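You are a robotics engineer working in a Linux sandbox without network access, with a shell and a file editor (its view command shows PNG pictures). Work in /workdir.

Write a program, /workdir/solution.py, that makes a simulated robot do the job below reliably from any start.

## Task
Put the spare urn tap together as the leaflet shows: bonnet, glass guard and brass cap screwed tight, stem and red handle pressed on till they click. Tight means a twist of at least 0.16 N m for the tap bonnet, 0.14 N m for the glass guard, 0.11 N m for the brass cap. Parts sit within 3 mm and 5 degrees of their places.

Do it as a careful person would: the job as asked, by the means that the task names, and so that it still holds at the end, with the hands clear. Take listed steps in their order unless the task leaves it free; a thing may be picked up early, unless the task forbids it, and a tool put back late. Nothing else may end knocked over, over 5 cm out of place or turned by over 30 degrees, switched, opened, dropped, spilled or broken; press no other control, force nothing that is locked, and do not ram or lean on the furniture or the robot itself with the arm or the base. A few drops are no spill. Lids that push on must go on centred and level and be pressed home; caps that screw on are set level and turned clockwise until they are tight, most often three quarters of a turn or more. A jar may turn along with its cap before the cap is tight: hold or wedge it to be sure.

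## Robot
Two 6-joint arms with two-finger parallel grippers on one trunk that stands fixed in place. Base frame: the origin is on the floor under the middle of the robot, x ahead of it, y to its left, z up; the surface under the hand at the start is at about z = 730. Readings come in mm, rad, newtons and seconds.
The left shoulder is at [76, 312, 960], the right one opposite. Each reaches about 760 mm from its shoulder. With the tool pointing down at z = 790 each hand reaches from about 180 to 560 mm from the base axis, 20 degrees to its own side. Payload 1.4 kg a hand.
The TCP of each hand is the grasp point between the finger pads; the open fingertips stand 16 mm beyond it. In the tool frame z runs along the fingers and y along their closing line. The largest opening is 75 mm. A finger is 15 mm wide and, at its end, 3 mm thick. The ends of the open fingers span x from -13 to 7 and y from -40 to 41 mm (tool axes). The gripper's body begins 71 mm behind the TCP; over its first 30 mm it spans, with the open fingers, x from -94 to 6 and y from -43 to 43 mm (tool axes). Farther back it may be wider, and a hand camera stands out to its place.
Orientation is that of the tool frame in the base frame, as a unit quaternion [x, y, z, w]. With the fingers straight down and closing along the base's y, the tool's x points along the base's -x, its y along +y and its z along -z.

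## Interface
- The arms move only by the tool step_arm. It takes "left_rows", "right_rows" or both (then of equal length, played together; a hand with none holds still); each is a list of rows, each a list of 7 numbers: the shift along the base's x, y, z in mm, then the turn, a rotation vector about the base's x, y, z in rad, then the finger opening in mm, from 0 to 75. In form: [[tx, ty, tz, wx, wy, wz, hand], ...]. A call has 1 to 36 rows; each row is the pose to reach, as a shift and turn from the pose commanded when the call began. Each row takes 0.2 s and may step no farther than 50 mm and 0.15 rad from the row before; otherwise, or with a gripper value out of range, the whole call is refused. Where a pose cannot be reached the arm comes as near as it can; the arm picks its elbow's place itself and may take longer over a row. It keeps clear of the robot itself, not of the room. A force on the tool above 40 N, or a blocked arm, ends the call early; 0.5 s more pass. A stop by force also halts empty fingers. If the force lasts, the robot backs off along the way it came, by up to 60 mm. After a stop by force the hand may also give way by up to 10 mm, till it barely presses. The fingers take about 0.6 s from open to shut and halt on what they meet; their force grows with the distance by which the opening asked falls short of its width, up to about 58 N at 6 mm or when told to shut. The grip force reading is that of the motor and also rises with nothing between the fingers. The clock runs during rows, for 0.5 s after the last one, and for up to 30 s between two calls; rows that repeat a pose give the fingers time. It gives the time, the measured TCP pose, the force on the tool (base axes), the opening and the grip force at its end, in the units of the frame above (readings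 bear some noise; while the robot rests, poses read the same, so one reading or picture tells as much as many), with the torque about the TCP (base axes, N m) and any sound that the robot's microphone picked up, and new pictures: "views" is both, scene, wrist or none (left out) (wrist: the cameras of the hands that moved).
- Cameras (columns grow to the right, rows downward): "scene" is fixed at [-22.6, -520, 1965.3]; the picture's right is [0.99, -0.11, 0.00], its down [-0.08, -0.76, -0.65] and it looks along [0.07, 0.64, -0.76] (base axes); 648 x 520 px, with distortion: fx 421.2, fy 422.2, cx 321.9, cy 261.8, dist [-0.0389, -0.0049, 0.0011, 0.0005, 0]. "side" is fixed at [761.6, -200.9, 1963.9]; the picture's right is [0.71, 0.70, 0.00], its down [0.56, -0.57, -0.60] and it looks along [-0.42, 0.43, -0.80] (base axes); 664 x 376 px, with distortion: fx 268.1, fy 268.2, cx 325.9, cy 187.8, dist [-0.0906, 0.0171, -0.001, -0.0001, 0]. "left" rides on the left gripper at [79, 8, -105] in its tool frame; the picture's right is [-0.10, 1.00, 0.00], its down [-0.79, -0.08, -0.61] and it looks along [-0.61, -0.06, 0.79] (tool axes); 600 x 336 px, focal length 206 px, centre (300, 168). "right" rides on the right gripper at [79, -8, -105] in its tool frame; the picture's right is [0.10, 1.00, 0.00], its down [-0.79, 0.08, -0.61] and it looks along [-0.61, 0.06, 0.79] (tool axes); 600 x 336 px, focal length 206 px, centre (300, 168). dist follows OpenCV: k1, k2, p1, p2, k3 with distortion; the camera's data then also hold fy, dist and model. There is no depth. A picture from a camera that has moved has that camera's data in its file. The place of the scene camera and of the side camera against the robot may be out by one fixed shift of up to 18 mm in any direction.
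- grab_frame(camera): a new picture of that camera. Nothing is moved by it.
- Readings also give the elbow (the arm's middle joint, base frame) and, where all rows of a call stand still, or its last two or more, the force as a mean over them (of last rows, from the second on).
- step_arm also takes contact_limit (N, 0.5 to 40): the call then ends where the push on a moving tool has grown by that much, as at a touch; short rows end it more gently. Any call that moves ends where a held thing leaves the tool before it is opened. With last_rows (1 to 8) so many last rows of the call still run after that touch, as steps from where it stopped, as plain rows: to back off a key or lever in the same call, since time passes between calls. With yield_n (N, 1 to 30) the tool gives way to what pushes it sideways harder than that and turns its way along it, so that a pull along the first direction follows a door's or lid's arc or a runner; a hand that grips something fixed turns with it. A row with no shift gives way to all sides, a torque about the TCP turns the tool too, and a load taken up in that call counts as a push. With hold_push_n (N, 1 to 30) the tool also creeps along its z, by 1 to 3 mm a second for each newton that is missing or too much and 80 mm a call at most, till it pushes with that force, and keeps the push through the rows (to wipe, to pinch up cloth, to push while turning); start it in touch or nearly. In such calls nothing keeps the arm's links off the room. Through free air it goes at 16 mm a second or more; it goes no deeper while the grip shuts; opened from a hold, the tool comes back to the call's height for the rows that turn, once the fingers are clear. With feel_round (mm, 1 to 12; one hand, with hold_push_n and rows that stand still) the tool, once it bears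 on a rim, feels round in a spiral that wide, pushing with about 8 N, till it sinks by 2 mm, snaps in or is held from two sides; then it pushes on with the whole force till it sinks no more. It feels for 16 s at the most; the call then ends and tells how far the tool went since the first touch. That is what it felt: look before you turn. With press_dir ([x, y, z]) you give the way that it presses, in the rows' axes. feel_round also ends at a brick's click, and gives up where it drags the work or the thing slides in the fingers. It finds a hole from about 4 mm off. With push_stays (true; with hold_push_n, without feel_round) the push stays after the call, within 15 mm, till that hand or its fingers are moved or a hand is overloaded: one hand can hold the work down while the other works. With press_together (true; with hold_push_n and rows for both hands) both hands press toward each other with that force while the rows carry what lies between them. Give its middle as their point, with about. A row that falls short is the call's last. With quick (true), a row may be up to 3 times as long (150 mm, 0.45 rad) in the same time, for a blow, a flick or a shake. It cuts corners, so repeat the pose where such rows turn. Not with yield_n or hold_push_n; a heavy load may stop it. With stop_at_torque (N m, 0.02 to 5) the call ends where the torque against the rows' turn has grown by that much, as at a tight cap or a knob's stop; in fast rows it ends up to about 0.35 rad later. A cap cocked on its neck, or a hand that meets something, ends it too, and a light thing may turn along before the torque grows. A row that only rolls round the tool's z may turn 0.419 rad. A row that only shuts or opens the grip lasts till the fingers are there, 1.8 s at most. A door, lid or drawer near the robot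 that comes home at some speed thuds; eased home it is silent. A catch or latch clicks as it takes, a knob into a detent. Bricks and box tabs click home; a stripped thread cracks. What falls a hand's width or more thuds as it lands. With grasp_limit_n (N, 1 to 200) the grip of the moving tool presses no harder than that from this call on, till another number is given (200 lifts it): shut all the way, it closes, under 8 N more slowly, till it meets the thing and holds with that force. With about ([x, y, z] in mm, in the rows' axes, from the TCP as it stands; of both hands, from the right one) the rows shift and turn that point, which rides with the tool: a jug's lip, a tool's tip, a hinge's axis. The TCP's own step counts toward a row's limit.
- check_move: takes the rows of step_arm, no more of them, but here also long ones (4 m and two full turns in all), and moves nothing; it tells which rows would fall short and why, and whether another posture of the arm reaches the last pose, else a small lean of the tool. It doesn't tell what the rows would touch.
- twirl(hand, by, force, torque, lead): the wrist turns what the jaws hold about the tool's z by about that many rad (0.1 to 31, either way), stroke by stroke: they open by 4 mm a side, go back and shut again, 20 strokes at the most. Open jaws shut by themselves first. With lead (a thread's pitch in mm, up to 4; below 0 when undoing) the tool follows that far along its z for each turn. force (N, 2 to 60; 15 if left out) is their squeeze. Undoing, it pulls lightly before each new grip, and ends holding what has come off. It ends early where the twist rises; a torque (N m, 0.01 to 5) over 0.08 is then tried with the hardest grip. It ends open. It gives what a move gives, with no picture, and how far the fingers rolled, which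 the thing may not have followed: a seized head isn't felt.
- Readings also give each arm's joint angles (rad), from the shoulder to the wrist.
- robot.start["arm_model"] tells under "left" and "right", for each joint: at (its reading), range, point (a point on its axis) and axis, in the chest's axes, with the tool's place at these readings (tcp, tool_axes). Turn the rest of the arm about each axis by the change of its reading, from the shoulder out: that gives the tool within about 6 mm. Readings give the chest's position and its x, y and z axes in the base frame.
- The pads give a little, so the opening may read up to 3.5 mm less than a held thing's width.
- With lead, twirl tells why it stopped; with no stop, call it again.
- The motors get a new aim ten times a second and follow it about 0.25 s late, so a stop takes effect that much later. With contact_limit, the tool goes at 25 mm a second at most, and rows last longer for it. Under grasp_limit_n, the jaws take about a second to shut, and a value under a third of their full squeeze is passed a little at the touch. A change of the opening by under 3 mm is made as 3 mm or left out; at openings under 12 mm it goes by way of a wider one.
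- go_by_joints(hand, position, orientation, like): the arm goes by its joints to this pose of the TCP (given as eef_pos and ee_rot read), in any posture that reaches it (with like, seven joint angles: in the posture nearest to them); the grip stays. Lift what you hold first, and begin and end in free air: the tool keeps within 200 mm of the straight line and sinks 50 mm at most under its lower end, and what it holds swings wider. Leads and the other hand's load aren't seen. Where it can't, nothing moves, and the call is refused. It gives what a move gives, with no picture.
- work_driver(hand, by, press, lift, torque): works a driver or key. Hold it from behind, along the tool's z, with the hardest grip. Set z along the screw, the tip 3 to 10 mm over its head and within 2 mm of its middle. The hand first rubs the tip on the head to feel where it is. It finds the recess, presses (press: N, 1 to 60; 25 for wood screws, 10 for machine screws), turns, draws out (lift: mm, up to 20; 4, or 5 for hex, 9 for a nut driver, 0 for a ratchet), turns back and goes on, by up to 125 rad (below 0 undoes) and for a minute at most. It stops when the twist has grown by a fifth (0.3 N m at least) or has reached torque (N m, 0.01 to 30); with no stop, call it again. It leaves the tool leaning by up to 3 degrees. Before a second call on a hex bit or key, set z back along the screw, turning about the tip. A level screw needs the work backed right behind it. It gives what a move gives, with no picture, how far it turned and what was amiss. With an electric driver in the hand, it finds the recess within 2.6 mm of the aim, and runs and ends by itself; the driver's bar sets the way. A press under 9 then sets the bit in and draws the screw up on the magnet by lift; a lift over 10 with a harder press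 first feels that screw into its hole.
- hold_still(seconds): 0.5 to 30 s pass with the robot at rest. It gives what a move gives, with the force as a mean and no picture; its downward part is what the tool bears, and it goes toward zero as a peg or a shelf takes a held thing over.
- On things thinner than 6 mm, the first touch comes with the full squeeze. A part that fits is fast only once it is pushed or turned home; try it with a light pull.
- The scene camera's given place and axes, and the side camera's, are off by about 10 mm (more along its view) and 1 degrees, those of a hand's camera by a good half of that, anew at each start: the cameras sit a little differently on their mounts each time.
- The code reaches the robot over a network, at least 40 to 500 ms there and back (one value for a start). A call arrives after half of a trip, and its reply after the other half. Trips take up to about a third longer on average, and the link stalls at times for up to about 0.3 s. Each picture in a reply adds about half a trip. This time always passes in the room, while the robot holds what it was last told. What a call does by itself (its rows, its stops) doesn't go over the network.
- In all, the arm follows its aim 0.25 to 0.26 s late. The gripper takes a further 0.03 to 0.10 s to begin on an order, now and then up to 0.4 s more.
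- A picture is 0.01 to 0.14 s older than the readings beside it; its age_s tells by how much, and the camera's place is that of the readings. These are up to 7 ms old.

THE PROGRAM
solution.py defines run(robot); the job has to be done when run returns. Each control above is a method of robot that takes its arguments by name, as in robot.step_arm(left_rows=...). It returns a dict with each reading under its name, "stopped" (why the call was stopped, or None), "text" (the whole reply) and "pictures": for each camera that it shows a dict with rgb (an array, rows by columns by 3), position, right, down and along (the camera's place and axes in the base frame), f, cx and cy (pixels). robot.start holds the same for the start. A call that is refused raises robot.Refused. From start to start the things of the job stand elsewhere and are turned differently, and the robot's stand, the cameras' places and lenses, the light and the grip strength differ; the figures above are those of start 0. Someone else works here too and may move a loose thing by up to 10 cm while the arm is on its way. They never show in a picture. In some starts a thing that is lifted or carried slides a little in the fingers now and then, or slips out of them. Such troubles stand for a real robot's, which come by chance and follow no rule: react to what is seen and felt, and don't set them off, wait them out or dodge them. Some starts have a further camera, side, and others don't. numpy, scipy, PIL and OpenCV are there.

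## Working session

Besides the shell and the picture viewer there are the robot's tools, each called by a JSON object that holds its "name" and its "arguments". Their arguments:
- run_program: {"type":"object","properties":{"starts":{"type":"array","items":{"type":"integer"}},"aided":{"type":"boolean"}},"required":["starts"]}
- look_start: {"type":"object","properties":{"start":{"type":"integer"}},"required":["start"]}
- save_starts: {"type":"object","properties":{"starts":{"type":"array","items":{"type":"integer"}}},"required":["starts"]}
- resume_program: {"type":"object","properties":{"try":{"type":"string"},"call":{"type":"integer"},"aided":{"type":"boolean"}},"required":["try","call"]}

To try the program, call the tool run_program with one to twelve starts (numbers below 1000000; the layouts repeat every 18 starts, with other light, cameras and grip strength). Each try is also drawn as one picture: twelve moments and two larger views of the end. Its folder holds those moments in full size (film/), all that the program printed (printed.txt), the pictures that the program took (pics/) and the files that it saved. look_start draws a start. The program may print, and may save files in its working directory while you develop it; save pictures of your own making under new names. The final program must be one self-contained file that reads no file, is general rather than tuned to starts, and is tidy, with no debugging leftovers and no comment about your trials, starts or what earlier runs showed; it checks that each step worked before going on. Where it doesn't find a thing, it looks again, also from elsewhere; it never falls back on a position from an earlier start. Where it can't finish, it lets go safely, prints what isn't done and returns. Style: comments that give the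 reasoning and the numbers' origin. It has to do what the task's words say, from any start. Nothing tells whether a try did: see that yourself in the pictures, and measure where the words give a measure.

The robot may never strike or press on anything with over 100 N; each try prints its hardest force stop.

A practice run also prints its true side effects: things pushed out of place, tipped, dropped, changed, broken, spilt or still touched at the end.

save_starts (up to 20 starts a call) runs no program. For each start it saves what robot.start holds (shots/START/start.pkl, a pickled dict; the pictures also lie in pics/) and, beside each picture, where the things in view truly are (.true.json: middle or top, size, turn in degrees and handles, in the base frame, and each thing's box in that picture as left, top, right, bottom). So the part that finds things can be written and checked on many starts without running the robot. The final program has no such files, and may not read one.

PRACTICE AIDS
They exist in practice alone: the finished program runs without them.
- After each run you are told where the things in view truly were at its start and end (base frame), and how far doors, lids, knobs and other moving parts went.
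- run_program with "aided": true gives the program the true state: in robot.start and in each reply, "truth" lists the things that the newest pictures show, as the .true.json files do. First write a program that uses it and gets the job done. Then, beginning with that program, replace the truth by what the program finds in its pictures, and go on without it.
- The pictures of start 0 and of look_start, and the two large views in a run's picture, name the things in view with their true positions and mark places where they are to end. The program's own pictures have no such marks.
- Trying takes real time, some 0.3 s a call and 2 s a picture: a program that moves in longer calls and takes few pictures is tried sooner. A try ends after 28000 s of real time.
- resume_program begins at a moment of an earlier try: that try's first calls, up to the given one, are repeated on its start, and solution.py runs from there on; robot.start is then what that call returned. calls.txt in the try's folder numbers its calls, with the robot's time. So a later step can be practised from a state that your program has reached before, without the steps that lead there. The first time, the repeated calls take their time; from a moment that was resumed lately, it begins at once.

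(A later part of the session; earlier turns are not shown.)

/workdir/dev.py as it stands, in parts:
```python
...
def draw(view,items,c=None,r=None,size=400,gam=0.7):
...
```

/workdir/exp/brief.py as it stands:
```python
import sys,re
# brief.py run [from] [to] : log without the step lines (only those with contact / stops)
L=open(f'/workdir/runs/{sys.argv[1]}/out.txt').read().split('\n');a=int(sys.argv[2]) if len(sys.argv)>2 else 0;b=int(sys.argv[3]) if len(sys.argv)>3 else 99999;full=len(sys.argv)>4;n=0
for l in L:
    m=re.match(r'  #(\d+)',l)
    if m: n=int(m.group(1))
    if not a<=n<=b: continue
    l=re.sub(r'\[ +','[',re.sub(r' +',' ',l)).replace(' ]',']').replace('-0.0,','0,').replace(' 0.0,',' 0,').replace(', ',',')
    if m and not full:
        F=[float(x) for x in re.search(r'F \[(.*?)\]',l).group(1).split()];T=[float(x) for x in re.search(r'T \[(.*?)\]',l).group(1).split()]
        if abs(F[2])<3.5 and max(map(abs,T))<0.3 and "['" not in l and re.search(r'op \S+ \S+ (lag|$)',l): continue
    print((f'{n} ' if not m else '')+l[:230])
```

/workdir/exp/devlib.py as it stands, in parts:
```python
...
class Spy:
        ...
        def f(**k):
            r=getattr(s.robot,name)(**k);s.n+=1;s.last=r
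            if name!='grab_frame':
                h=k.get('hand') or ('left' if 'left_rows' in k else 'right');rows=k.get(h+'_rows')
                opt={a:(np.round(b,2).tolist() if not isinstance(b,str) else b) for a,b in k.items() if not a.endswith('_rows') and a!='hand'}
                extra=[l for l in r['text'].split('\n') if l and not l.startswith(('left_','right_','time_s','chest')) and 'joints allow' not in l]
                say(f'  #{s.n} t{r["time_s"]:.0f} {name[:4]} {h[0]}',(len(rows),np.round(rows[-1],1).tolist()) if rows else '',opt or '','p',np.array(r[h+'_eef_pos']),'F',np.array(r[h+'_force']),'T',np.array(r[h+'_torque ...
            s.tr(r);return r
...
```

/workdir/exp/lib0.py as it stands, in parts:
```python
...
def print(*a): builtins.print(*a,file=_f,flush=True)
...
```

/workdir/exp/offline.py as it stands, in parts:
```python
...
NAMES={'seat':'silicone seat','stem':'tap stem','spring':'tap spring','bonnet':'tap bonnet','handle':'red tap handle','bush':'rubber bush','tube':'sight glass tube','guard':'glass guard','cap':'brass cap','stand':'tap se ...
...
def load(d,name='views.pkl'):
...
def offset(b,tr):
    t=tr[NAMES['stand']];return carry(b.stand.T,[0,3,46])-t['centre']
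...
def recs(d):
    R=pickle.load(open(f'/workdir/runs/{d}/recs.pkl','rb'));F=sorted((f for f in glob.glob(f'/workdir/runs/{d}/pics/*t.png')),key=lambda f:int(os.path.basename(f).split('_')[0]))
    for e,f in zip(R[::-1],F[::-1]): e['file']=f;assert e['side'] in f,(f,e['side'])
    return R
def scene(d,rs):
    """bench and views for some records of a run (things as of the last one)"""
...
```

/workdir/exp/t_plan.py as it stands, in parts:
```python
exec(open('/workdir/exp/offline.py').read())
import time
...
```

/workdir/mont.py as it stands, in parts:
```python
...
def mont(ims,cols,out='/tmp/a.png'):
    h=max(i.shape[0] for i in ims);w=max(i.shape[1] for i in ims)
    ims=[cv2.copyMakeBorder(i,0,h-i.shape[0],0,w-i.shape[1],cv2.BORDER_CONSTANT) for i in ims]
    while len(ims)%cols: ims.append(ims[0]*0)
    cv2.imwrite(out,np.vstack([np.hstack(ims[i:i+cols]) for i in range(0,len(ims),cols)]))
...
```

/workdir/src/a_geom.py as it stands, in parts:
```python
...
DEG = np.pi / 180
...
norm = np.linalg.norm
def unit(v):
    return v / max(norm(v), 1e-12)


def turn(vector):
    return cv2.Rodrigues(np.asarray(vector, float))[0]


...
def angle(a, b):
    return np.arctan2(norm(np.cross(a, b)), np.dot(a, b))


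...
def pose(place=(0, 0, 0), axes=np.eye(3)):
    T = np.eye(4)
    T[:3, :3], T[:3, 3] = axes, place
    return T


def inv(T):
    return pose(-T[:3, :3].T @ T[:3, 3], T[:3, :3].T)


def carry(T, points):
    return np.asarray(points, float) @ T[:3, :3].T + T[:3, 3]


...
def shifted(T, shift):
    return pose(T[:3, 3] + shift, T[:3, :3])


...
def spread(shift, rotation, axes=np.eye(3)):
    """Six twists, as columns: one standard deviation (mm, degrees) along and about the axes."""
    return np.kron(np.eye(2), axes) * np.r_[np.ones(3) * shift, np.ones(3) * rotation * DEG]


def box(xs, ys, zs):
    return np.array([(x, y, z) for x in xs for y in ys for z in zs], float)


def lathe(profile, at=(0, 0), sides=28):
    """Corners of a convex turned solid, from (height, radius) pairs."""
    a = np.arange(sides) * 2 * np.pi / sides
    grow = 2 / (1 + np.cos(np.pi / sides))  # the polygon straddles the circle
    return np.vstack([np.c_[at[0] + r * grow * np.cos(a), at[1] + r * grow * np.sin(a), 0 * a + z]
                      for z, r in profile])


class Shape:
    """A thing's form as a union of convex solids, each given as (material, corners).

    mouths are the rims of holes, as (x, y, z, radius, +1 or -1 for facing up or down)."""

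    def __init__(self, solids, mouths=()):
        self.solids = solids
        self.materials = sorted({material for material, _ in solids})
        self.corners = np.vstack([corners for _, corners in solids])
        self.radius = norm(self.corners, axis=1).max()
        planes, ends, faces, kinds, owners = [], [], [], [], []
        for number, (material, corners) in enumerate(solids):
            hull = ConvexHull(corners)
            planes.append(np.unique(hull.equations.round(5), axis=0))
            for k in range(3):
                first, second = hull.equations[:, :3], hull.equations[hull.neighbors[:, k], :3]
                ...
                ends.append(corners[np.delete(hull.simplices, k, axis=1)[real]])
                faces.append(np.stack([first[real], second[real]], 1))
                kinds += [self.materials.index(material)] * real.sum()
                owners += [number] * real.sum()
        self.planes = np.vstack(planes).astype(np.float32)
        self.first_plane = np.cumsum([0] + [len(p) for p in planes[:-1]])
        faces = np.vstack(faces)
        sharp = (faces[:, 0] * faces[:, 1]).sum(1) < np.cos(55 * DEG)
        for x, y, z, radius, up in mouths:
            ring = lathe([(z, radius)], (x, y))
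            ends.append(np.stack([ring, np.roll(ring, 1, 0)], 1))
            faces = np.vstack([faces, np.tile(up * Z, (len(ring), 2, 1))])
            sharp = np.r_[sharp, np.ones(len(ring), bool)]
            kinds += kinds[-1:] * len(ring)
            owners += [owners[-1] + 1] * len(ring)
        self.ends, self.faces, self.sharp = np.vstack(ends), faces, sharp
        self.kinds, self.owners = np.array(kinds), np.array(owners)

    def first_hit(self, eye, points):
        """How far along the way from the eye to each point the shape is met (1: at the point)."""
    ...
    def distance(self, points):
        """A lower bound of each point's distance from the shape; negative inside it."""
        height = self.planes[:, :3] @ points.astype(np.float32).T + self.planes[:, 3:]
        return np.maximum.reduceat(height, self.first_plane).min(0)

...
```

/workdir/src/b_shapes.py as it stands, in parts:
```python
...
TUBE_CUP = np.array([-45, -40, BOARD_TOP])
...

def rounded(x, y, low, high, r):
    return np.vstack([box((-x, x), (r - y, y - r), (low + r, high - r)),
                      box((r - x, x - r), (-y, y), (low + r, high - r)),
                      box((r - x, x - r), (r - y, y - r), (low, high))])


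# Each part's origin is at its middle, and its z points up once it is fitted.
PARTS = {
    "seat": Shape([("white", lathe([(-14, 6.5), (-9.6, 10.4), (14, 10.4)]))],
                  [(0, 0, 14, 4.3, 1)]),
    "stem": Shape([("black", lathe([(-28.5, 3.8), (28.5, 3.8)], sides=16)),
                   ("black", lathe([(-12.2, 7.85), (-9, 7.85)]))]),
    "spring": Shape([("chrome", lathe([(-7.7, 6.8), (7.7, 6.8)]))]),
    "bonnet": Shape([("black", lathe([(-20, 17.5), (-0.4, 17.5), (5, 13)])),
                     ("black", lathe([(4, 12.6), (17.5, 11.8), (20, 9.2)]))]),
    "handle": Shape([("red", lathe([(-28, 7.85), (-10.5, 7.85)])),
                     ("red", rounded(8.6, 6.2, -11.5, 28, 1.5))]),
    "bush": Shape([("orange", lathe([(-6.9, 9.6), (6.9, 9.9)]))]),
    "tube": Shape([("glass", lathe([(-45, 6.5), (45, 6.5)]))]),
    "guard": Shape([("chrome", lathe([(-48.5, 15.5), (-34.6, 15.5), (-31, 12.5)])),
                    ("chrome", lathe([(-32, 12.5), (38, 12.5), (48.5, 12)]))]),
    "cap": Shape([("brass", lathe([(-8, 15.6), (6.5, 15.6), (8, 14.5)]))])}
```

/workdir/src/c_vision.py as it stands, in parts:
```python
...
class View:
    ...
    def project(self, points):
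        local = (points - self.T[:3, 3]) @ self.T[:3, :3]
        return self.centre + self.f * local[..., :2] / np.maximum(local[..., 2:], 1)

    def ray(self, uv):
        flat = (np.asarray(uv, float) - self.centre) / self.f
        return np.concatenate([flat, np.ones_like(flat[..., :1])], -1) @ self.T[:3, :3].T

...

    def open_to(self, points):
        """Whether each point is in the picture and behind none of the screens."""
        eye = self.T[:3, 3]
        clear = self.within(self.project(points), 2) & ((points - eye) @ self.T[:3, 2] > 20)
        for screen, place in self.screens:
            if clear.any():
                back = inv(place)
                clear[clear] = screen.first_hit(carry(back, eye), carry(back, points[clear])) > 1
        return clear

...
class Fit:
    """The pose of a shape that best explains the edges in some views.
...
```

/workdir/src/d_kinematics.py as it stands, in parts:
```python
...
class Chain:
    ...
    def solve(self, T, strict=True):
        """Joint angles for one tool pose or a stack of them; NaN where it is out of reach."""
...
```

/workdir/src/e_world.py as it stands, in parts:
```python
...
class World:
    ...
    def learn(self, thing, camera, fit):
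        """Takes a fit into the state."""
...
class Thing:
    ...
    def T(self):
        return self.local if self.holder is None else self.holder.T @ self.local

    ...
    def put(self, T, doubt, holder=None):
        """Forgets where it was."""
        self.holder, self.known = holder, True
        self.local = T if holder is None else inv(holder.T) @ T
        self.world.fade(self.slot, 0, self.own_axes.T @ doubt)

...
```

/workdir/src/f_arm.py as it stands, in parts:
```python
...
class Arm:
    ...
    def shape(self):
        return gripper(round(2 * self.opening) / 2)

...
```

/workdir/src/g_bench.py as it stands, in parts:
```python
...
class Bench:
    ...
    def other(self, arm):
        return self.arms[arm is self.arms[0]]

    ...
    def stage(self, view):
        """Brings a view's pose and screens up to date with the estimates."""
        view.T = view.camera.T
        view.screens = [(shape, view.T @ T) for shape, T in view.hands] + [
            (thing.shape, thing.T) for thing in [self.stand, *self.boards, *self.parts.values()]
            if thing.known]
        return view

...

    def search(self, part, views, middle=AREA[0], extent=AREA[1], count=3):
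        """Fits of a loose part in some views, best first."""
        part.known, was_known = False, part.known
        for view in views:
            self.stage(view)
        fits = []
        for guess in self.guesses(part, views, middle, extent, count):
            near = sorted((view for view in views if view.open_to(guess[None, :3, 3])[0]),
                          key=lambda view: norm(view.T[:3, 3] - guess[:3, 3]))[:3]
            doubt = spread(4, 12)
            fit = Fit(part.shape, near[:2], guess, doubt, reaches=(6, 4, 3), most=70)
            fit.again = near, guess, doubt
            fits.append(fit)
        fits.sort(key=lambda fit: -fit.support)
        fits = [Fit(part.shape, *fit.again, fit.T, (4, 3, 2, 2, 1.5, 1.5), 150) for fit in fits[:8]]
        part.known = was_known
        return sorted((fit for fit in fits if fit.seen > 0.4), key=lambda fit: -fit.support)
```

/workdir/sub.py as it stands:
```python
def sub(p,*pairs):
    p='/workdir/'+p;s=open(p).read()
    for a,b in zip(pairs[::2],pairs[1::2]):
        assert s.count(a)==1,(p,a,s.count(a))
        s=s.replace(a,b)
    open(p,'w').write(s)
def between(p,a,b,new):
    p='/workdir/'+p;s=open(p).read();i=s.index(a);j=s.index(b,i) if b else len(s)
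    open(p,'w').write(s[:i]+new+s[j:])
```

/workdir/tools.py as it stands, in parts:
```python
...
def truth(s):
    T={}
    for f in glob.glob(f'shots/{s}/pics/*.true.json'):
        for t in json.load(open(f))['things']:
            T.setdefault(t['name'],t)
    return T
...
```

```bash
cd /workdir; sed -n '9,12p;41,44p' /tmp/mon.txt; for d in runs/010_*; do echo == $d; python3 exp/brief.py $(basename $d) 47 | cut -c1-110 | tr '\n' '|'; echo; done
```

```text
19:09:48
  RSS NLWP %CPU     TIME COMMAND
19:11:48
  RSS NLWP %CPU     TIME COMMAND
== runs/010_start10
49 seat [0.89,0.89,0.89] [-0.9 1.5 -1.2] tilt1:0 z22|57 stem [0.67,0.42,0.14] [0.2 -0.3 -0.4] tilt109:110 z13|62 spring [0.53,0.53,0.53] [0.2 2. -1.] tilt11:0 z16|66 bonnet [0.71,0.71,0.7] [0.8 0.4 -1.3] tilt1:0 z28|70 handle [0.57,0.48,0.25] [-0.8 2.1 -0.6] tilt95:96 z15|74 bush [0.69,0.57,0.57] [-1.3 -1.7 -1.2] tilt36:34 z11|82 tube [0.15,0.15,0.15] [-3. -1.8 -1.] tilt0:0 z53|86 guard [0.59,0.33,0.07] [-0.8 -1.6 -0.7] tilt92:92 z22|91 cap [0.74,0.73,0.72] [-1.1 -1.5 -1.8] tilt3:0 z16|91 real 172 cpu 35 MB 330|91 |
== runs/010_start13
49 seat [0.76,0.76,0.76] [-1.4 0.7 -0.7] tilt0:0 z22|57 stem [0.48,0.48,0.12] [-2.1 1.2 -0.5] tilt96:96 z15|61 spring [0.63,0.62,0.62] [-1.5 0.3 -1.] tilt179:0 z8|65 bonnet [0.46,0.44,0.42] [-3. 1.4 -2.4] tilt21:21 z25|69 handle [0.68,0.57,0.26] [-1.5 0.6 -0.5] tilt94:95 z15|74 bush [0.87,0.87,0.86] [0.8 -3.2 -1.4] tilt90:90 z10|82 tube [0.43,0.43,0.25] [1.3 -2.4 -1.7] tilt180:1 z53|86 guard [0.38,0.36,0.12] [0.5 -5. -1.4] tilt86:92 z14|90 cap [0.72,0.71,0.7] [0.6 -2.6 -1.2] tilt4:0 z16|90 real 171 cpu 35 MB 327|90 |
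== runs/010_start14
50 seat [0.56,0.54,0.54] [-1.4 4.4 -0.2] tilt24:90 z10|56 stem [0.46,0.43,0.19] [-0.9 1.8 -0.5] tilt98:98 z15|60 spring [0.69,0.68,0.67] [-1. 1.5 -1.3] tilt3:0 z16|64 bonnet [0.73,0.72,0.72] [-2.5 2.9 -0.2] tilt20:19 z25|69 handle [0.68,0.53,0.22] [-0.5 1.3 -1.] tilt94:95 z15|73 bush [0.89,0.89,0.89] [-0.2 -1.3 -0.7] tilt1:0 z15|79 tube [0.54,0.53,0.28] [0.4 -2.3 -1.8] tilt180:0 z53|83 guard [0.23,0.21,0.19] [3.5 0.1 -0.] tilt93:90 z20|87 cap [0.64,0.64,0.63] [-0.6 -2.2 -0.6] tilt18:23 z14|87 real 171 cpu 35 MB 327|87 |
== runs/010_start4
50 seat [0.6,0.59,0.47] [-0.8 1.9 -0.5] tilt91:90 z11|58 stem [0.48,0.4,0.21] [1. 0.5 0.4] tilt94:97 z7|62 spring [0.71,0.7,0.69] [0.4 0.7 -1.5] tilt4:0 z16|66 bonnet [0.73,0.73,0.72] [-0.7 1.5 -0.] tilt1:0 z28|70 handle [0.65,0.43,0.19] [-0.3 1.6 -2.1] tilt97:95 z15|74 bush [0.82,0.82,0.82] [-1.1 -0.7 -0.8] tilt1:0 z15|80 tube [0.26,0.26,0.13] [2.2 -6.9 1.9] tilt179:0 z53|84 guard [0.39,0.35,0.09] [-0.2 -1.3 -1.] tilt90:90 z20|88 cap [0.86,0.86,0.85] [-1.5 -0.6 -1.7] tilt3:0 z16|88 real 169 cpu 36 MB 329|88 |
== runs/010_start7
49 seat [0.7,0.7,0.69] [0. -1.4 -2.3] tilt99:90 z11|59 stem [0.57,0.47,0.34] [-0.6 0.1 -2.] tilt97:96 z15|64 spring [0.64,0.63,0.63] [0.3 1.7 -1.1] tilt175:0 z16|69 bonnet [0.38,0.34,0.29] [0.1 -1.9 -6.3] tilt20:17 z24|73 handle [0.56,0.52,0.29] [2.3 -2.9 -5.7] tilt85:107 z13|77 bush [0.87,0.87,0.87] [-0.1 -1.4 -1.] tilt0:0 z15|84 tube [0.59,0.57,0.19] [-0.2 -2.8 -1.2] tilt0:0 z53|89 guard [0.68,0.48,0.11] [0.4 -1.2 -1.1] tilt90:90 z20|93 cap [0.83,0.83,0.81] [0.2 -1.4 -1.6] tilt2:0 z16|93 real 186 cpu 35 MB 329|93 |
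== runs/010_start9
50 seat [0.73,0.73,0.73] [-0.8 1.5 -0.7] tilt2:0 z22|58 stem [0.51,0.42,0.24] [-1.6 1.4 -0.5] tilt96:96 z15|62 spring [0.64,0.62,0.62] [1.5 0.9 -2.3] tilt10:0 z16|66 bonnet [0.52,0.52,0.52] [-0.4 1.7 -0.3] tilt1:0 z28|70 handle [0.68,0.58,0.27] [-1.1 1.6 -0.9] tilt94:95 z15|74 bush [0.85,0.85,0.85] [-0.6 -1.7 -0.7] tilt1:0 z15|78  TRUTH moved rubber bush [546.0,-107.0,745.0] [504.0,-184.0,745.0] tilt 0|78  TRUTH moved sight glass tube [523.0,-190.0,783.0] [482.0,-272.0,783.0] tilt 6|78  TRUTH moved glass guard [481.0,-134.0,750.0] [440.0,-213.0,750.0] tilt 90|78  TRUTH moved brass cap [549.0,-60.0,743.0] [547.0,-66.0,738.0] tilt 0|78  TRUTH moved second tap parts board [568.0,-150.0,744.0] [527.0,-227.0,744.0] tilt 0|80  TRUTH moved sight glass tube [482.0,-272.0,783.0] [484.0,-268.0,783.0] tilt 0|81 MOVED tube [524.35 -189.2 784.05] [485.11 -267.36 784.05]|83  TRUTH moved rubber bush [504.0,-184.0,745.0] [480.0,-228.0,745.0] tilt 0|83  TRUTH moved sight glass tube [484.0,-268.0,783.0] [474.0,-319.0,783.0] tilt 6|83  TRUTH moved glass guard [440.0,-213.0,750.0] [423.0,-268.0,750.0] tilt 90|83  TRUTH moved second tap parts board [527.0,-227.0,744.0] [510.0,-267.0,744.0] tilt 0|84  TRUTH moved rubber bush [480.0,-228.0,745.0] [462.0,-269.0,745.0] tilt 0|84  TRUTH moved sight glass tube [474.0,-319.0,783.0] [454.0,-359.0,783.0] tilt 6|84  TRUTH moved glass guard [423.0,-268.0,750.0] [404.0,-306.0,750.0] tilt 90|84  TRUTH moved second tap parts board [510.0,-267.0,744.0] [491.0,-308.0,744.0] tilt 0|86 MOVED tube [485.11 -267.36 784.05] [456.17 -354.11 784.07]|86 tube [0.47,0.47,0.34] [69.7 166.1 -1.1] tilt0:0 z53|90 guard [0.21,0.2,0.09] [-5.8 0.5 -2.8] tilt89:90 z20|95 cap [0.93,0.93,0.93] [0. -0.2 -2.3] tilt1:0 z8|95 real 183 cpu 33 MB 329|95 |
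```

```bash
cd /workdir && cat > exp/pairs.py <<'E'
exec(open('/workdir/exp/offline.py').read())
def pairs(n):
    """close looks of part n in all data sets: (label, bench, views, true centre, truth)"""
    for s in (2,8,15):
        b,vs=load(f'009_start{s}');V=[v for v in vs if v.tag==n];t=V[-1].truth[NAMES[n]]
        for m,p in b.parts.items():
            if m=='tube' and n!='tube': p.put(b.boards[1].T@pose(TUBE_CUP+45*Z),spread(1,1))
        yield s,b,V,t['centre']+offset(b,V[-1].truth),t
    for s in (4,7,9,10,13,14):
        if s==9 and n in('tube','guard','cap'): continue
        d=f'010_start{s}';b,V=scene(d,[e for e in recs(d) if e['tag']==n]);t=V[-1].truth[NAMES[n]];b.parts[n].known=False
        yield s,b,V,t['centre']+offset(b,V[-1].truth),t
E
cat > exp/learn2.py <<'E'
exec(open('/workdir/exp/pairs.py').read())
BALL=np.array([unit(np.array(v,float)) for v in product((-1,0,1),repeat=3) if any(v)])
def rnd(x,y,lo,hi,r): return (box((r-x,x-r),(r-y,y-r),(lo+r,hi-r))[:,None]+r*BALL).reshape(-1,3)
M={'handle':(lambda t,a:[('red',lathe([(-t['h'],t['r']),(t['j'],t['r'])])),('red',rnd(t['x'],t['y'],t['k'],t['h'],t['c']))],dict(h=28,r=7.8,j=-11,k=-12,x=8.6,y=6.2,c=2.5)),
'seat':(lambda t,a:[('white',lathe([(-t['h'],t['b']),(t['j'],t['r']),(t['h'],t['r'])]))],dict(h=14,b=6.5,j=-9.6,r=10.4)),
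'stem':(lambda t,a:[('black',lathe([(-t['h'],t['b']),(t['j']+1,t['b'])],sides=16)),('black',lathe([(t['j'],t['c']),(t['k'],t['c'])])),('black',lathe([(t['k']-1,t['r']),(t['h'],t['r'])],sides=16))],dict(h=28.5,b=3.8,r=3.8,j=-12.2,k=-9,c=7.85)),
'bonnet':(lambda t,a:[('black',lathe([(-t['h'],t['r']),(t['j'],t['r']),(t['k'],t['s'])])),('black',lathe([(t['k']-1,t['u']),(t['m'],t['v']),(t['h'],t['w'])]))],dict(h=20,r=17.5,j=-.4,k=5,s=13,u=12.6,m=17.5,v=11.8,w=9.2)),
'bush':(lambda t,a:[('orange',lathe([(-t['h'],t['b']),(t['h'],t['r'])]))],dict(h=6.9,b=9.6,r=9.9)),
'cap':(lambda t,a:[('brass',lathe([(-t['h'],t['r']),(t['j'],t['r']),(t['h'],t['s'])]))],dict(h=8,r=15.6,j=6.5,s=14.5)),
'guard':(lambda t,a:[('chrome',lathe([(-t['h'],t['r']),(t['j'],t['r']),(t['k'],t['s'])])),('chrome',lathe([(t['k']-1,t['s']),(t['m'],t['s']),(t['h'],t['v'])]))],dict(h=48.5,r=15.5,j=-34.6,k=-31,s=12.5,m=38,v=12)),
'spring':(lambda t,a:[('chrome',lathe([(-t['h'],t['r']),(t['h'],t['r'])]))],dict(h=7.7,r=6.8))}
for n in sys.argv[1].split(','):
    G=[]
    for s,b,V,c,t in pairs(n):
        p=b.parts[n];F=[f for f in b.search(p,V,c[:2],(40,40)) if abs(angle(f.T[:3,2],Z)/DEG-t['tilt'])<6 and norm(f.T[:3,3]-c)<5 and f.support>0.38]
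        if not F or n=='seat' and t['tilt']>5 and s not in(4,15): continue
        for v in V: b.stage(v)
        G.append(dict(views=[(v,0) for v in V],prior=F[0].T,T=F[0].T,doubt=spread(3,6),creases=False))
    print(n,len(G),end=' ');learn(M[n][0],dict(M[n][1]),{'*':1.0},G,reaches=(3,3,2,2,1.5,1.5,1.5))
E
export OMP_NUM_THREADS=1; (python3 exp/learn2.py handle,seat,stem,spring > /tmp/l1.txt 2>&1 &); python3 exp/learn2.py bonnet,bush,cap,guard; sleep 5; cat /tmp/l1.txt
```

```text
bonnet 8 h=19.85(0.07) r=17.63(0.03) j=-0.55(0.15) k=4.81(0.75) s=12.79(0.68) u=12.55(0.12) m=17.69(0.18) v=11.79(0.06) w=10.05(0.18) sup [0.56 0.59 0.72 0.76]
bush 9 h=6.76(0.06) b=9.44(0.05) r=9.88(0.04) sup [0.74 0.77 0.83 0.86]
cap 8 h=8.04(0.12) r=15.72(0.04) j=5.72(0.27) s=14.75(0.14) sup [0.62 0.69 0.76 0.84]
guard 5 h=48.25(0.07) r=15.54(0.05) j=-34.43(0.22) k=-30.84(0.35) s=12.48(0.03) m=38.01(0.92) v=11.97(0.11) sup [0.46 0.47 0.54 0.65]
handle 9 h=27.89(0.05) r=7.73(0.03) j=-11.38(0.25) k=-10.71(0.24) x=8.03(0.06) y=7.02(0.09) c=3.73(0.18) sup [0.64 0.64 0.71 0.77]
seat 5 h=14.32(0.18) b=5.65(0.53) j=-9.75(0.20) r=10.56(0.03) sup [0.52 0.55 0.77 0.87]
stem 9 h=28.04(0.07) b=3.76(0.04) r=3.79(0.03) j=-10.88(0.13) k=-7.60(0.15) c=7.63(0.07) sup [0.5  0.51 0.61 0.8 ]
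spring 9 h=7.90(0.15) r=6.31(0.04) sup [0.54 0.54 0.64 0.74]
```

```bash
cd /workdir && cat > /tmp/t.py <<'E'
sys_argv=['x',''];import sys;sys.argv=sys_argv
src=open('/workdir/exp/learn2.py').read().split("for n in sys.argv")[0];exec(src)
n='handle';G=[]
for s,b,V,c,t in pairs(n):
    p=b.parts[n];F=[f for f in b.search(p,V,c[:2],(40,40)) if abs(angle(f.T[:3,2],Z)/DEG-t['tilt'])<6 and norm(f.T[:3,3]-c)<5 and f.support>0.38]
    T=F[0].T.copy();z=T[:3,2];x=unit(np.cross(Z,z));print(s,t,round(angle(T[:3,1],np.cross(z,x))/DEG));T[:3,0]=x;T[:3,1]=np.cross(z,x)
    for v in V: b.stage(v)
    if t['tilt']<100: G.append(dict(views=[(v,0) for v in V],prior=T,T=T,doubt=spread(3,np.array([5,5,.5]),T[:3,:3]),creases=False))
th=learn(M[n][0],dict(h=28,r=7.8,j=-11,k=-12,x=9,y=5.5,c=2.5),{'*':1.0},G,reaches=(3,3,2,2,1.5,1.5,1.5))
sh=Shape(M[n][0](th,0));mont([draw(v,[(sh,g['T'])],g['T'][:3,3],36,380) for g in G[:6] for v,_ in g['views']],4)
E
OMP_NUM_THREADS=1 python3 /tmp/t.py | cut -c1-260
```

```text
2 {'name': 'red tap handle', 'centre': [411.0, 126.0, 743.0], 'size': [18.0, 16.0, 56.0], 'yaw': -122.0, 'tilt': 107, 'foot_top_z': [727.0, 758.0]} 36
8 {'name': 'red tap handle', 'centre': [481.0, 256.0, 745.0], 'size': [18.0, 16.0, 56.0], 'yaw': 38.0, 'tilt': 95, 'foot_top_z': [735.0, 755.0]} 30
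15 {'name': 'red tap handle', 'centre': [527.0, 226.0, 744.0], 'size': [18.0, 16.0, 56.0], 'yaw': 122.0, 'tilt': 98, 'foot_top_z': [730.0, 758.0]} 22
4 {'name': 'red tap handle', 'centre': [522.0, 105.0, 745.0], 'size': [18.0, 16.0, 56.0], 'yaw': 34.0, 'tilt': 95, 'foot_top_z': [735.0, 755.0]} 1
7 {'name': 'red tap handle', 'centre': [487.0, 336.0, 743.0], 'size': [18.0, 16.0, 56.0], 'yaw': -169.0, 'tilt': 107, 'foot_top_z': [727.0, 758.0]} 14
9 {'name': 'red tap handle', 'centre': [520.0, 263.0, 745.0], 'size': [18.0, 16.0, 56.0], 'yaw': -45.0, 'tilt': 95, 'foot_top_z': [735.0, 755.0]} 30
10 {'name': 'red tap handle', 'centre': [549.0, 187.0, 745.0], 'size': [18.0, 16.0, 56.0], 'yaw': 30.0, 'tilt': 96, 'foot_top_z': [734.0, 756.0]} 22
13 {'name': 'red tap handle', 'centre': [550.0, 246.0, 745.0], 'size': [18.0, 16.0, 56.0], 'yaw': -49.0, 'tilt': 95, 'foot_top_z': [735.0, 755.0]} 31
14 {'name': 'red tap handle', 'centre': [525.0, 207.0, 745.0], 'size': [18.0, 16.0, 56.0], 'yaw': -87.0, 'tilt': 95, 'foot_top_z': [735.0, 755.0]} 34
h=27.89(0.05) r=7.74(0.03) j=-11.36(0.24) k=-10.92(0.27) x=8.72(0.08) y=4.77(0.12) c=3.56(0.21) sup [0.65 0.69 0.75 0.78]
```

View /tmp/a.png

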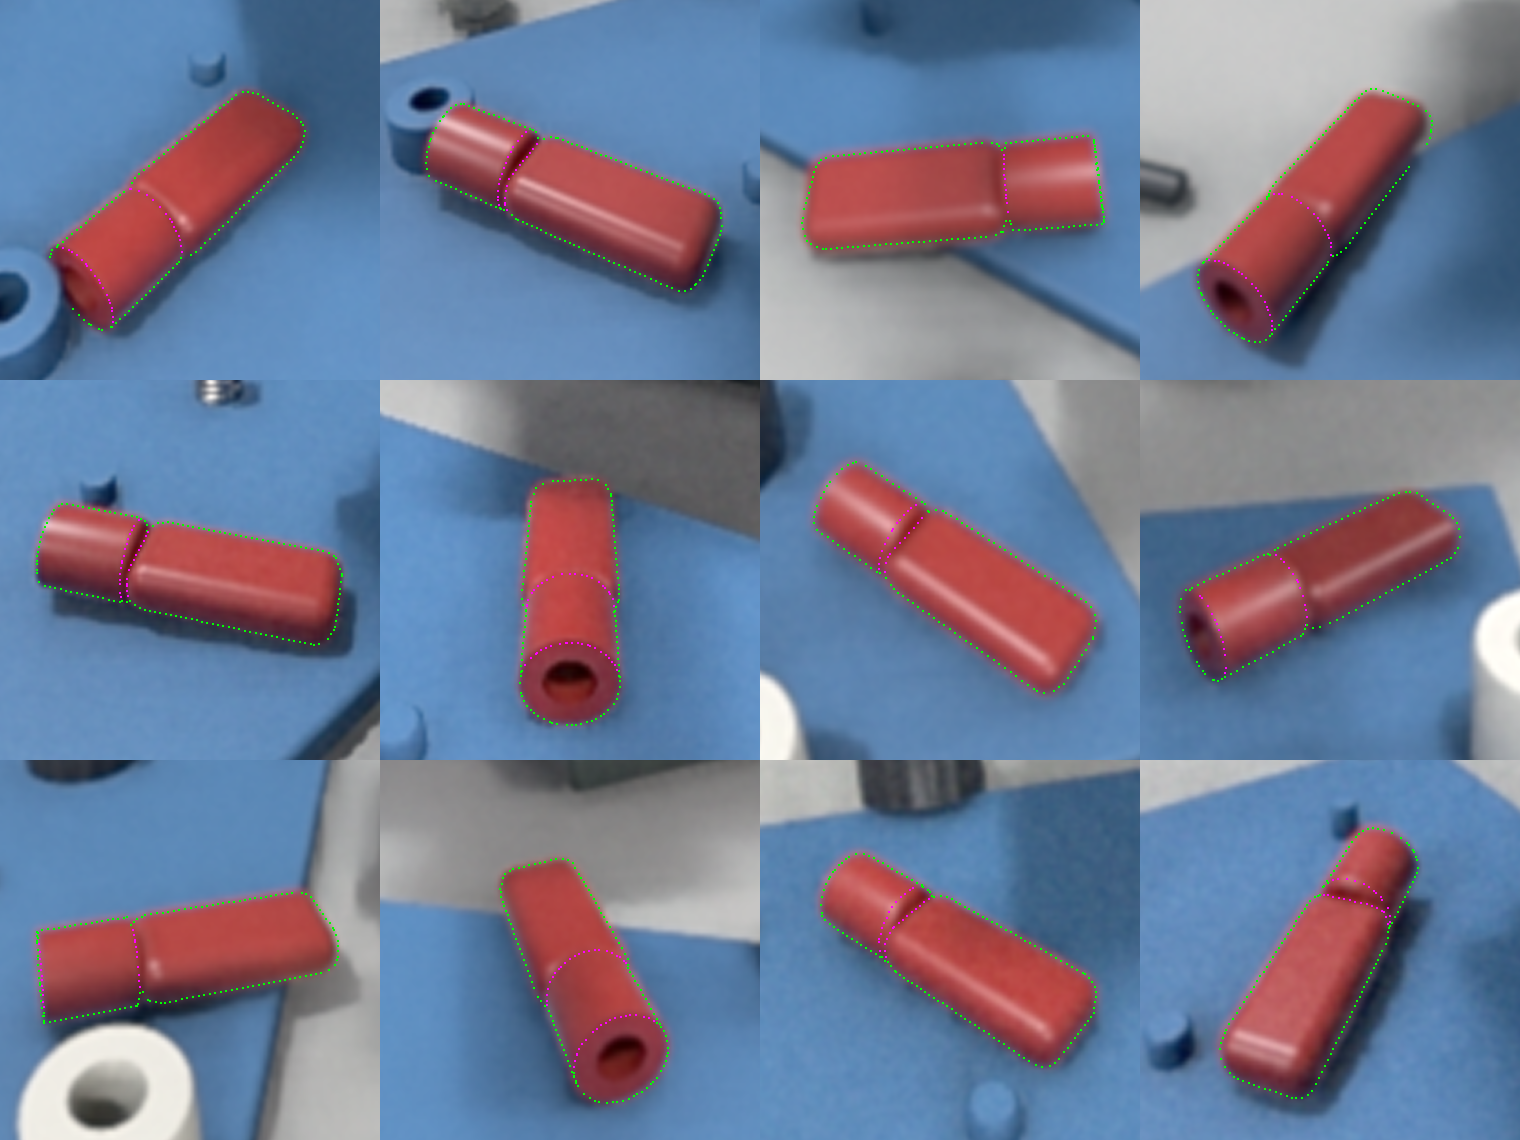

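```bash
cd /workdir && python3 - <<'E'
from sub import *
between('src/b_shapes.py','def rounded(',None,'''def rounded(x, y, low, high, r):
    ball = [r * unit(np.array(way)) for way in product((-1, 0, 1), repeat=3) if any(way)]
    return (box((r - x, x - r), (r - y, y - r), (low + r, high - r))[:, None] + ball).reshape(-1, 3)


# Each part's origin is at its middle, and its z points up once it is fitted.
PARTS = {
    "seat": Shape([("white", lathe([(-14.1, 6.2), (-9.7, 10.5), (14.1, 10.5)]))], [(14.1, 4.3)]),
    "stem": Shape([("black", lathe([(-28.1, 3.8), (28.1, 3.8)], sides=16)),
                   ("black", lathe([(-10.9, 7.65), (-7.6, 7.65)]))]),
    "spring": Shape([("chrome", lathe([(-7.9, 6.5), (7.9, 6.5)]))]),
    "bonnet": Shape([("black", lathe([(-19.9, 17.6), (-0.5, 17.6), (4.8, 12.8)])),
                     ("black", lathe([(4, 12.55), (17.7, 11.8), (19.9, 10)]))],
                    [(19.9, 4.5), (-19.9, 13.5)]),
    "handle": Shape([("red", lathe([(-27.9, 7.75), (-11, 7.75)])),
                     ("red", rounded(8.7, 4.8, -11.3, 27.9, 3.5))], [(-27.9, 4.2)]),
    "bush": Shape([("orange", lathe([(-6.8, 9.6), (6.8, 9.8)]))], [(6.8, 7), (-6.8, 4.5)]),
    "tube": Shape([("glass", lathe([(-45, 6.5), (45, 6.5)]))]),
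    "guard": Shape([("chrome", lathe([(-48.3, 15.5), (-34.5, 15.5), (-31, 12.5)])),
                    ("chrome", lathe([(-32, 12.5), (38, 12.5), (48.3, 12)]))]),
    "cap": Shape([("brass", lathe([(-8, 15.7), (5.8, 15.7), (8, 14.7)]))], [(-8, 12.5)])}
''')
sub('src/a_geom.py','mouths are the rims of holes, as (x, y, z, radius, +1 or -1 for facing up or down)."""','mouths are the rims of holes in its ends, as (z, radius)."""',
'        self.solids = solids\n','        self.solids, self.mouths = solids, mouths\n',
'''        for x, y, z, radius, up in mouths:
            ring = lathe([(z, radius)], (x, y))''','''        for z, radius in mouths:
            ring = lathe([(z, radius)])''','np.tile(up * Z,','np.tile(np.sign(z) * Z,')
s=open('src/c_vision.py').read()
s+='''

def misfits(shape, poses, view):
    """How badly a shaded drawing of the shape at each pose matches the picture.

    Outlines alone hardly tell a part's two ends apart; holes, steps and chamfers do. The colour
    is taken to depend smoothly on the surface's direction, and is fitted for each pose."""
    outlines = [view.project(carry(T, shape.hull)) for T in poses]
    low = np.maximum(np.vstack(outlines).min(0) - 6, 0).astype(int)
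    high = np.minimum(np.vstack(outlines).max(0) + 7, view.size).astype(int)
    if (high - low).min() < 16:
        return np.ones(len(poses))
    width, height = high - low
    uv = np.mgrid[0:height:0.5, 0:width:0.5][::-1].reshape(2, -1).T + low - 0.25
    eye, rays = view.T[:3, 3], view.ray(uv)
    drawings = []
    for T in poses:
        origin, ways = carry(inv(T), eye), rays @ T[:3, :3]
        depth = shape.first_hit(origin, origin + ways)
        hit = np.isfinite(depth)
        points = origin + depth[hit, None] * ways[hit]
        normal = np.stack([shape.distance(points + 0.3 * way) - shape.distance(points - 0.3 * way)
                           for way in np.eye(3)], 1) / 0.6
        hole = sum((abs(points[:, 2:] - z) < 0.05) * (norm(points[:, :2], axis=1)[:, None] < radius)
                   for z, radius in shape.mouths) + 0 * points[:, :1]
        terms = np.zeros((len(uv), 13), np.float32)
        terms[hit] = np.c_[0 * hole + 1, (1 - hole) * np.c_[
            normal, normal * normal[:, [1, 2, 0]], normal ** 2], hole, hole * points[:, :2] / 5]
        drawings.append(np.dstack([cv2.GaussianBlur(term.reshape(height, 2, width, 2).mean((1, 3)),
                                                    (0, 0), 0.9) for term in terms.T]))
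    picture = view.image[low[1]:high[1], low[0]:high[0]]
    zone = np.max([drawing[..., 0] for drawing in drawings], axis=0) > 0.03
    behind = cv2.inpaint(np.clip(picture * 150, 0, 255).astype(np.uint8), zone.astype(np.uint8), 3,
                         cv2.INPAINT_NS) / 150
    rows, columns = np.nonzero(zone)
    near = norm(poses[0][:3, 3] - eye) - shape.radius / 2
    rays = view.ray(np.c_[columns, rows] + low)
    zone[zone] = view.open_to(eye + rays * near / norm(rays, axis=1)[:, None], shape)
    errors = []
    for drawing in drawings:
        terms, weight = drawing[zone], np.ones((zone.sum(), 1))
        colours = picture[zone] - (1 - terms[:, :1]) * behind[zone]
        for _ in range(3):  # highlights count for less
            shades = np.linalg.solve(terms.T @ (weight * terms) + 1e-3 * np.eye(13),
                                     terms.T @ (weight * colours))
            error = np.hypot(norm(terms @ shades - colours, axis=1), 0.03)
            weight = 0.03 / error[:, None]
        errors.append(error.sum() + 1)
    return np.array(errors)
'''
open('src/c_vision.py','w').write(s)
sub('src/c_vision.py','def open_to(self, points):','def open_to(self, points, but=None):','''            if clear.any():
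                back''','''            if clear.any() and screen is not but:
                back''')
between('src/g_bench.py','    def search(',None,'''    def search(self, part, views, middle=AREA[0], extent=AREA[1], count=3):
        """Fits of a loose part in some views, best first."""
        part.known, was_known = False, part.known
        for view in views:
            self.stage(view)

        def fit(guess, start, reaches, most, number):
            near = sorted((view for view in views if view.open_to(guess[None, :3, 3])[0]),
                          key=lambda view: norm(view.T[:3, 3] - guess[:3, 3]))[:number]
            # A thing's turn about its own axis hardly shows, so that is left as guessed.
            found = Fit(part.shape, near, guess, spread(4, np.array([12, 12, 1]), guess[:3, :3]),
                        start, reaches, most)
            found.guess = guess
            return found

        def best(fits, count):
            kept = []
            for found in sorted(fits, key=lambda found: -found.support):
                if found.seen > 0.4 and not any(
                        norm(found.T[:3, 3] - other.T[:3, 3]) < 2
                        and angle(found.T[:3, 2], other.T[:3, 2]) < 10 * DEG for other in kept):
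                    kept.append(found)
            return kept[:count]

        guesses = self.guesses(part, views, middle, extent, count) + [part.T] * was_known
        fits = best([fit(guess, guess, (7, 5, 3), 70, 2) for guess in guesses], 5)
        # The ends may have been mixed up, or the fit may hang on an edge beside the true one.
        flip = pose(axes=turn(np.pi * X))
        starts = [(f.guess, f.T) for f in fits] + [(f.T @ flip, f.T @ flip) for f in fits[:2]] + [
            (f.guess, shifted(f.T, 5 * way)) for f in fits[:2] for way in (Z, -Z)]
        fits = [fit(*start, (6, 4, 3, 2, 2, 1.5, 1.5), 150, 3) for start in starts]
        part.known = was_known
        return best(fits, 8)
''')
E
cat > exp/t_close.py <<'E'
exec(open('/workdir/exp/pairs.py').read())
import time
for n in sys.argv[1].split(','):
    ims=[]
    for s,b,V,c,t in pairs(n):
        t0=time.time();p=b.parts[n];F=b.search(p,V,c[:2],(40,40));t1=time.time()
        F=[f for f in F if f.support>0.6*F[0].support][:5]
        M=np.array([misfits(p.shape,[f.T for f in F],v) for v in V]);M=np.log(M/M.min(1,keepdims=True));m=M.sum(0);k=np.argmin(m)
        print(n,s,'T',t['tilt'],len(V),' | '.join(f"{'*' if j==k else ''}{f.support:.2f} m{m[j]-m[k]:.2f} t{angle(f.T[:3,2],Z)/DEG:.0f} a{angle(f.T[:3,2],F[k].T[:3,2])/DEG:.0f} e{norm(f.T[:3,3]-c):.0f}" for j,f in enumerate(F)),f'{t1-t0:.1f}+{time.time()-t1:.1f}s',flush=True)
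        ims+=[draw(v,[(p.shape,F[k].T)],c,p.shape.radius*1.2+5,190) for v in V]
    mont(ims,8,f'/tmp/{n}.png')
E
export OMP_NUM_THREADS=1; (python3 exp/t_close.py handle,seat,stem,spring > /tmp/l1.txt 2>&1 &); python3 exp/t_close.py bonnet,bush,guard; sleep 8; cat /tmp/l1.txt
```

```text
bonnet 2 T 0 2 *0.61 m0.00 t0 a0 e2 0.8+0.2s
bonnet 8 T 0 2 *0.72 m0.00 t1 a0 e1 0.7+0.2s
bonnet 15 T 16 2 *0.67 m0.00 t16 a0 e3 | 0.46 m0.85 t16 a1 e6 | 0.45 m0.87 t12 a10 e4 | 0.41 m2.13 t21 a33 e10 0.7+0.3s
bonnet 4 T 0 2 *0.74 m0.00 t1 a0 e2 0.9+0.1s
bonnet 7 T 17 2 *0.76 m0.00 t17 a0 e2 | 0.58 m1.29 t19 a8 e5 0.9+0.2s
bonnet 9 T 0 2 *0.56 m0.00 t1 a0 e2 0.9+0.1s
bonnet 10 T 0 2 *0.73 m0.00 t1 a0 e2 0.9+0.1s
bonnet 13 T 21 2 *0.82 m0.00 t22 a0 e2 0.9+0.1s
bonnet 14 T 19 2 *0.74 m0.00 t19 a0 e4 0.8+0.2s
bush 2 T 0 3 *0.76 m0.00 t3 a0 e2 | 0.74 m1.21 t176 a178 e2 | 0.50 m2.57 t80 a82 e2 | 0.47 m2.73 t97 a97 e1 | 0.46 m2.80 t80 a80 e2 0.6+0.1s
bush 8 T 0 3 *0.86 m0.00 t1 a0 e3 | 0.83 m1.60 t178 a179 e3 | 0.68 m2.60 t101 a102 e3 | 0.64 m2.76 t74 a73 e3 | 0.62 m2.64 t81 a81 e3 0.6+0.1s
bush 15 T 0 3 *0.81 m0.00 t2 a0 e3 | 0.78 m1.75 t176 a178 e3 | 0.57 m3.06 t74 a74 e3 0.5+0.1s
bush 4 T 0 3 *0.83 m0.00 t1 a0 e1 | 0.82 m1.25 t177 a179 e1 | 0.62 m2.52 t105 a105 e1 | 0.60 m2.54 t77 a77 e1 | 0.58 m2.41 t95 a97 e2 0.6+0.1s
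bush 7 T 0 3 *0.77 m0.00 t2 a0 e1 | 0.76 m1.68 t177 a179 e1 | 0.60 m2.87 t108 a109 e2 | 0.60 m2.84 t71 a70 e2 0.6+0.1s
bush 9 T 0 3 *0.85 m0.00 t1 a0 e2 | 0.84 m1.60 t177 a178 e2 | 0.63 m2.62 t105 a106 e2 | 0.58 m3.00 t104 a103 e1 | 0.58 m3.07 t77 a77 e1 0.7+0.1s
bush 10 T 34 3 *0.73 m0.00 t34 a0 e3 | 0.72 m0.98 t144 a179 e3 | 0.62 m2.02 t99 a105 e3 | 0.60 m2.01 t82 a75 e3 0.6+0.1s
bush 13 T 90 4 0.88 m0.01 t90 a178 e4 | *0.88 m0.00 t88 a0 e4 | 0.73 m2.53 t27 a74 e4 | 0.62 m2.95 t105 a72 e4 | 0.62 m3.03 t74 a108 e4 1.0+0.1s
bush 14 T 0 3 *0.85 m0.00 t1 a0 e2 | 0.84 m1.61 t178 a179 e2 | 0.67 m2.76 t98 a99 e1 | 0.64 m2.86 t105 a105 e2 | 0.63 m2.67 t84 a83 e1 0.8+0.1s
guard 2 T 98 2 *0.48 m0.00 t98 a0 e3 | 0.39 m0.22 t78 a176 e3 0.4+0.5s
guard 8 T 93 2 *0.34 m0.00 t92 a0 e4 | 0.33 m0.12 t87 a177 e4 | 0.23 m0.07 t87 a5 e3 0.4+0.6s
guard 15 T 92 2 *0.55 m0.00 t92 a0 e3 | 0.37 m0.20 t83 a175 e4 0.4+0.4s
guard 4 T 90 2 *0.49 m0.00 t88 a0 e3 | 0.41 m0.20 t89 a176 e5 | 0.35 m0.18 t86 a173 e2 | 0.32 m0.29 t89 a176 e3 0.4+1.0s
guard 7 T 90 2 *0.70 m0.00 t90 a0 e2 | 0.51 m0.19 t85 a175 e1 0.5+0.5s
guard 10 T 92 2 *0.59 m0.00 t92 a0 e2 | 0.38 m0.18 t87 a179 e2 0.5+0.5s
guard 13 T 92 2 *0.48 m0.00 t91 a0 e5 | 0.39 m0.18 t85 a176 e5 | 0.35 m0.19 t88 a5 e9 0.4+0.7s
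guard 14 T 90 2 0.39 m0.03 t86 a174 e4 | *0.34 m0.00 t88 a0 e5 | 0.25 m0.28 t83 a171 e4 | 0.25 m0.23 t92 a4 e3 0.5+0.9s
handle 2 T 107 2 *0.71 m0.00 t107 a0 e2 | 0.59 m0.99 t75 a178 e2 | 0.51 m0.76 t100 a7 e4 0.4+0.2s
handle 8 T 95 2 *0.77 m0.00 t95 a0 e1 | 0.62 m0.78 t82 a176 e3 0.4+0.2s
handle 15 T 98 2 *0.68 m0.00 t98 a0 e1 | 0.51 m0.92 t83 a178 e1 0.4+0.1s
handle 4 T 95 2 *0.76 m0.00 t95 a0 e2 | 0.54 m1.29 t85 a180 e2 0.5+0.1s
handle 7 T 107 2 0.62 m0.38 t105 a3 e3 | *0.61 m0.00 t108 a0 e1 | 0.58 m1.15 t75 a176 e4 0.5+0.2s
handle 9 T 95 2 *0.79 m0.00 t95 a0 e2 | 0.62 m0.97 t84 a178 e2 0.5+0.1s
handle 10 T 96 2 *0.73 m0.00 t96 a0 e3 | 0.54 m1.38 t85 a180 e3 0.5+0.2s
handle 13 T 95 2 *0.75 m0.00 t94 a0 e2 | 0.54 m1.22 t86 a179 e2 0.5+0.2s
handle 14 T 95 2 *0.75 m0.00 t94 a0 e2 | 0.51 m1.04 t87 a178 e2 0.5+0.2s
seat 2 T 90 3 *0.40 m0.00 t94 a0 e2 | 0.39 m1.47 t85 a178 e3 | 0.34 m1.56 t85 a177 e3 | 0.34 m0.43 t102 a158 e1 | 0.34 m1.51 t73 a167 e10 0.9+0.1s
seat 8 T 90 4 *0.52 m0.00 t93 a0 e3 | 0.47 m1.29 t89 a178 e5 | 0.38 m2.18 t102 a164 e6 | 0.35 m4.06 t28 a85 e2 0.7+0.2s
seat 15 T 90 4 *0.54 m0.00 t93 a0 e2 | 0.51 m0.95 t90 a177 e4 | 0.44 m2.03 t79 a15 e2 | 0.41 m2.25 t77 a165 e5 | 0.38 m2.45 t102 a157 e7 0.8+0.3s
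seat 4 T 90 4 *0.59 m0.00 t92 a0 e3 | 0.57 m1.03 t90 a178 e5 | 0.43 m1.61 t93 a176 e3 | 0.42 m1.70 t97 a164 e5 | 0.41 m1.94 t93 a16 e2 0.9+0.2s
seat 7 T 90 4 0.64 m1.47 t89 a180 e4 | *0.63 m0.00 t91 a0 e2 0.9+0.1s
seat 9 T 0 3 *0.76 m0.00 t1 a0 e2 | 0.75 m1.18 t179 a178 e3 | 0.47 m2.74 t68 a68 e3 1.0+0.1s
seat 10 T 0 3 0.92 m2.30 t180 a180 e3 | *0.92 m0.00 t0 a0 e2 1.0+0.1s
seat 13 T 0 3 *0.79 m0.00 t0 a0 e2 | 0.78 m1.57 t179 a179 e3 1.0+0.1s
seat 14 T 90 3 0.54 m0.54 t105 a19 e4 | *0.50 m0.00 t87 a0 e5 | 0.49 m1.77 t23 a88 e4 | 0.48 m2.00 t22 a89 e7 | 0.48 m1.36 t127 a142 e6 0.7+0.1s
stem 2 T 76 2 *0.53 m0.00 t75 a0 e3 | 0.40 m0.49 t78 a3 e6 0.4+0.0s
stem 8 T 96 2 *0.86 m0.00 t97 a0 e2 | 0.60 m1.12 t83 a180 e2 0.4+0.1s
stem 15 T 97 2 *0.78 m0.00 t97 a0 e2 | 0.64 m0.28 t96 a1 e5 | 0.56 m1.18 t83 a180 e2 0.4+0.1s
stem 4 T 97 2 *0.78 m0.00 t101 a0 e3 | 0.57 m0.66 t79 a180 e3 | 0.56 m0.75 t96 a6 e5 | 0.53 m1.24 t90 a169 e7 0.4+0.1s
stem 7 T 96 2 *0.60 m0.00 t96 a0 e2 | 0.49 m0.78 t90 a7 e9 | 0.49 m1.03 t84 a180 e2 0.4+0.1s
stem 9 T 96 2 *0.54 m0.00 t96 a0 e2 | 0.43 m1.03 t84 a180 e2 0.4+0.0s
stem 10 T 110 2 *0.74 m0.00 t110 a0 e1 | 0.51 m1.63 t70 a180 e1 0.4+0.1s
stem 13 T 96 2 *0.54 m0.00 t100 a0 e2 | 0.51 m0.42 t80 a180 e2 | 0.40 m0.55 t98 a3 e5 | 0.39 m0.73 t83 a177 e6 0.4+0.1s
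stem 14 T 98 2 *0.50 m0.00 t98 a0 e2 | 0.45 m0.94 t82 a180 e2 | 0.41 m0.95 t82 a180 e5 | 0.41 m0.73 t95 a5 e6 0.4+0.1s
spring 2 T 0 2 *0.61 m0.00 t4 a0 e2 | 0.61 m0.00 t178 a178 e2 | 0.49 m0.39 t84 a80 e2 | 0.47 m0.41 t97 a101 e2 0.6+0.0s
spring 8 T 0 2 *0.77 m0.00 t177 a0 e2 | 0.76 m0.00 t3 a180 e2 | 0.59 m0.42 t73 a109 e1 | 0.58 m0.42 t105 a72 e1 | 0.52 m0.44 t66 a111 e2 0.6+0.0s
spring 15 T 0 2 0.51 m0.17 t19 a163 e1 | *0.50 m0.00 t175 a0 e0 | 0.50 m0.00 t4 a179 e0 | 0.45 m0.41 t24 a152 e2 | 0.41 m0.29 t3 a175 e3 0.5+0.0s
spring 4 T 0 2 0.73 m0.00 t175 a180 e2 | *0.71 m0.00 t5 a0 e2 | 0.57 m0.35 t3 a6 e6 | 0.57 m0.32 t175 a175 e6 | 0.52 m0.35 t106 a103 e5 0.7+0.0s
spring 7 T 0 2 0.69 m0.07 t6 a176 e3 | *0.68 m0.00 t175 a0 e2 | 0.49 m0.41 t77 a106 e3 | 0.49 m0.39 t103 a73 e3 | 0.48 m0.47 t77 a103 e2 0.6+0.0s
spring 9 T 0 2 *0.62 m0.00 t9 a0 e3 | 0.62 m0.02 t171 a177 e3 | 0.46 m0.15 t83 a75 e6 | 0.46 m0.13 t98 a106 e5 0.4+0.0s
spring 10 T 0 2 *0.56 m0.00 t4 a0 e3 | 0.55 m0.03 t176 a177 e3 | 0.43 m0.42 t95 a96 e5 | 0.42 m0.40 t4 a5 e7 | 0.42 m0.40 t175 a175 e7 0.6+0.1s
spring 13 T 0 2 *0.64 m0.00 t0 a0 e2 | 0.64 m0.01 t179 a179 e2 | 0.56 m0.39 t89 a90 e2 | 0.55 m0.40 t91 a91 e3 0.8+0.0s
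spring 14 T 0 2 *0.71 m0.00 t3 a0 e2 | 0.68 m0.00 t176 a174 e2 | 0.53 m0.30 t92 a94 e5 | 0.50 m0.31 t87 a85 e6 | 0.47 m0.30 t99 a100 e3 0.6+0.0s
```

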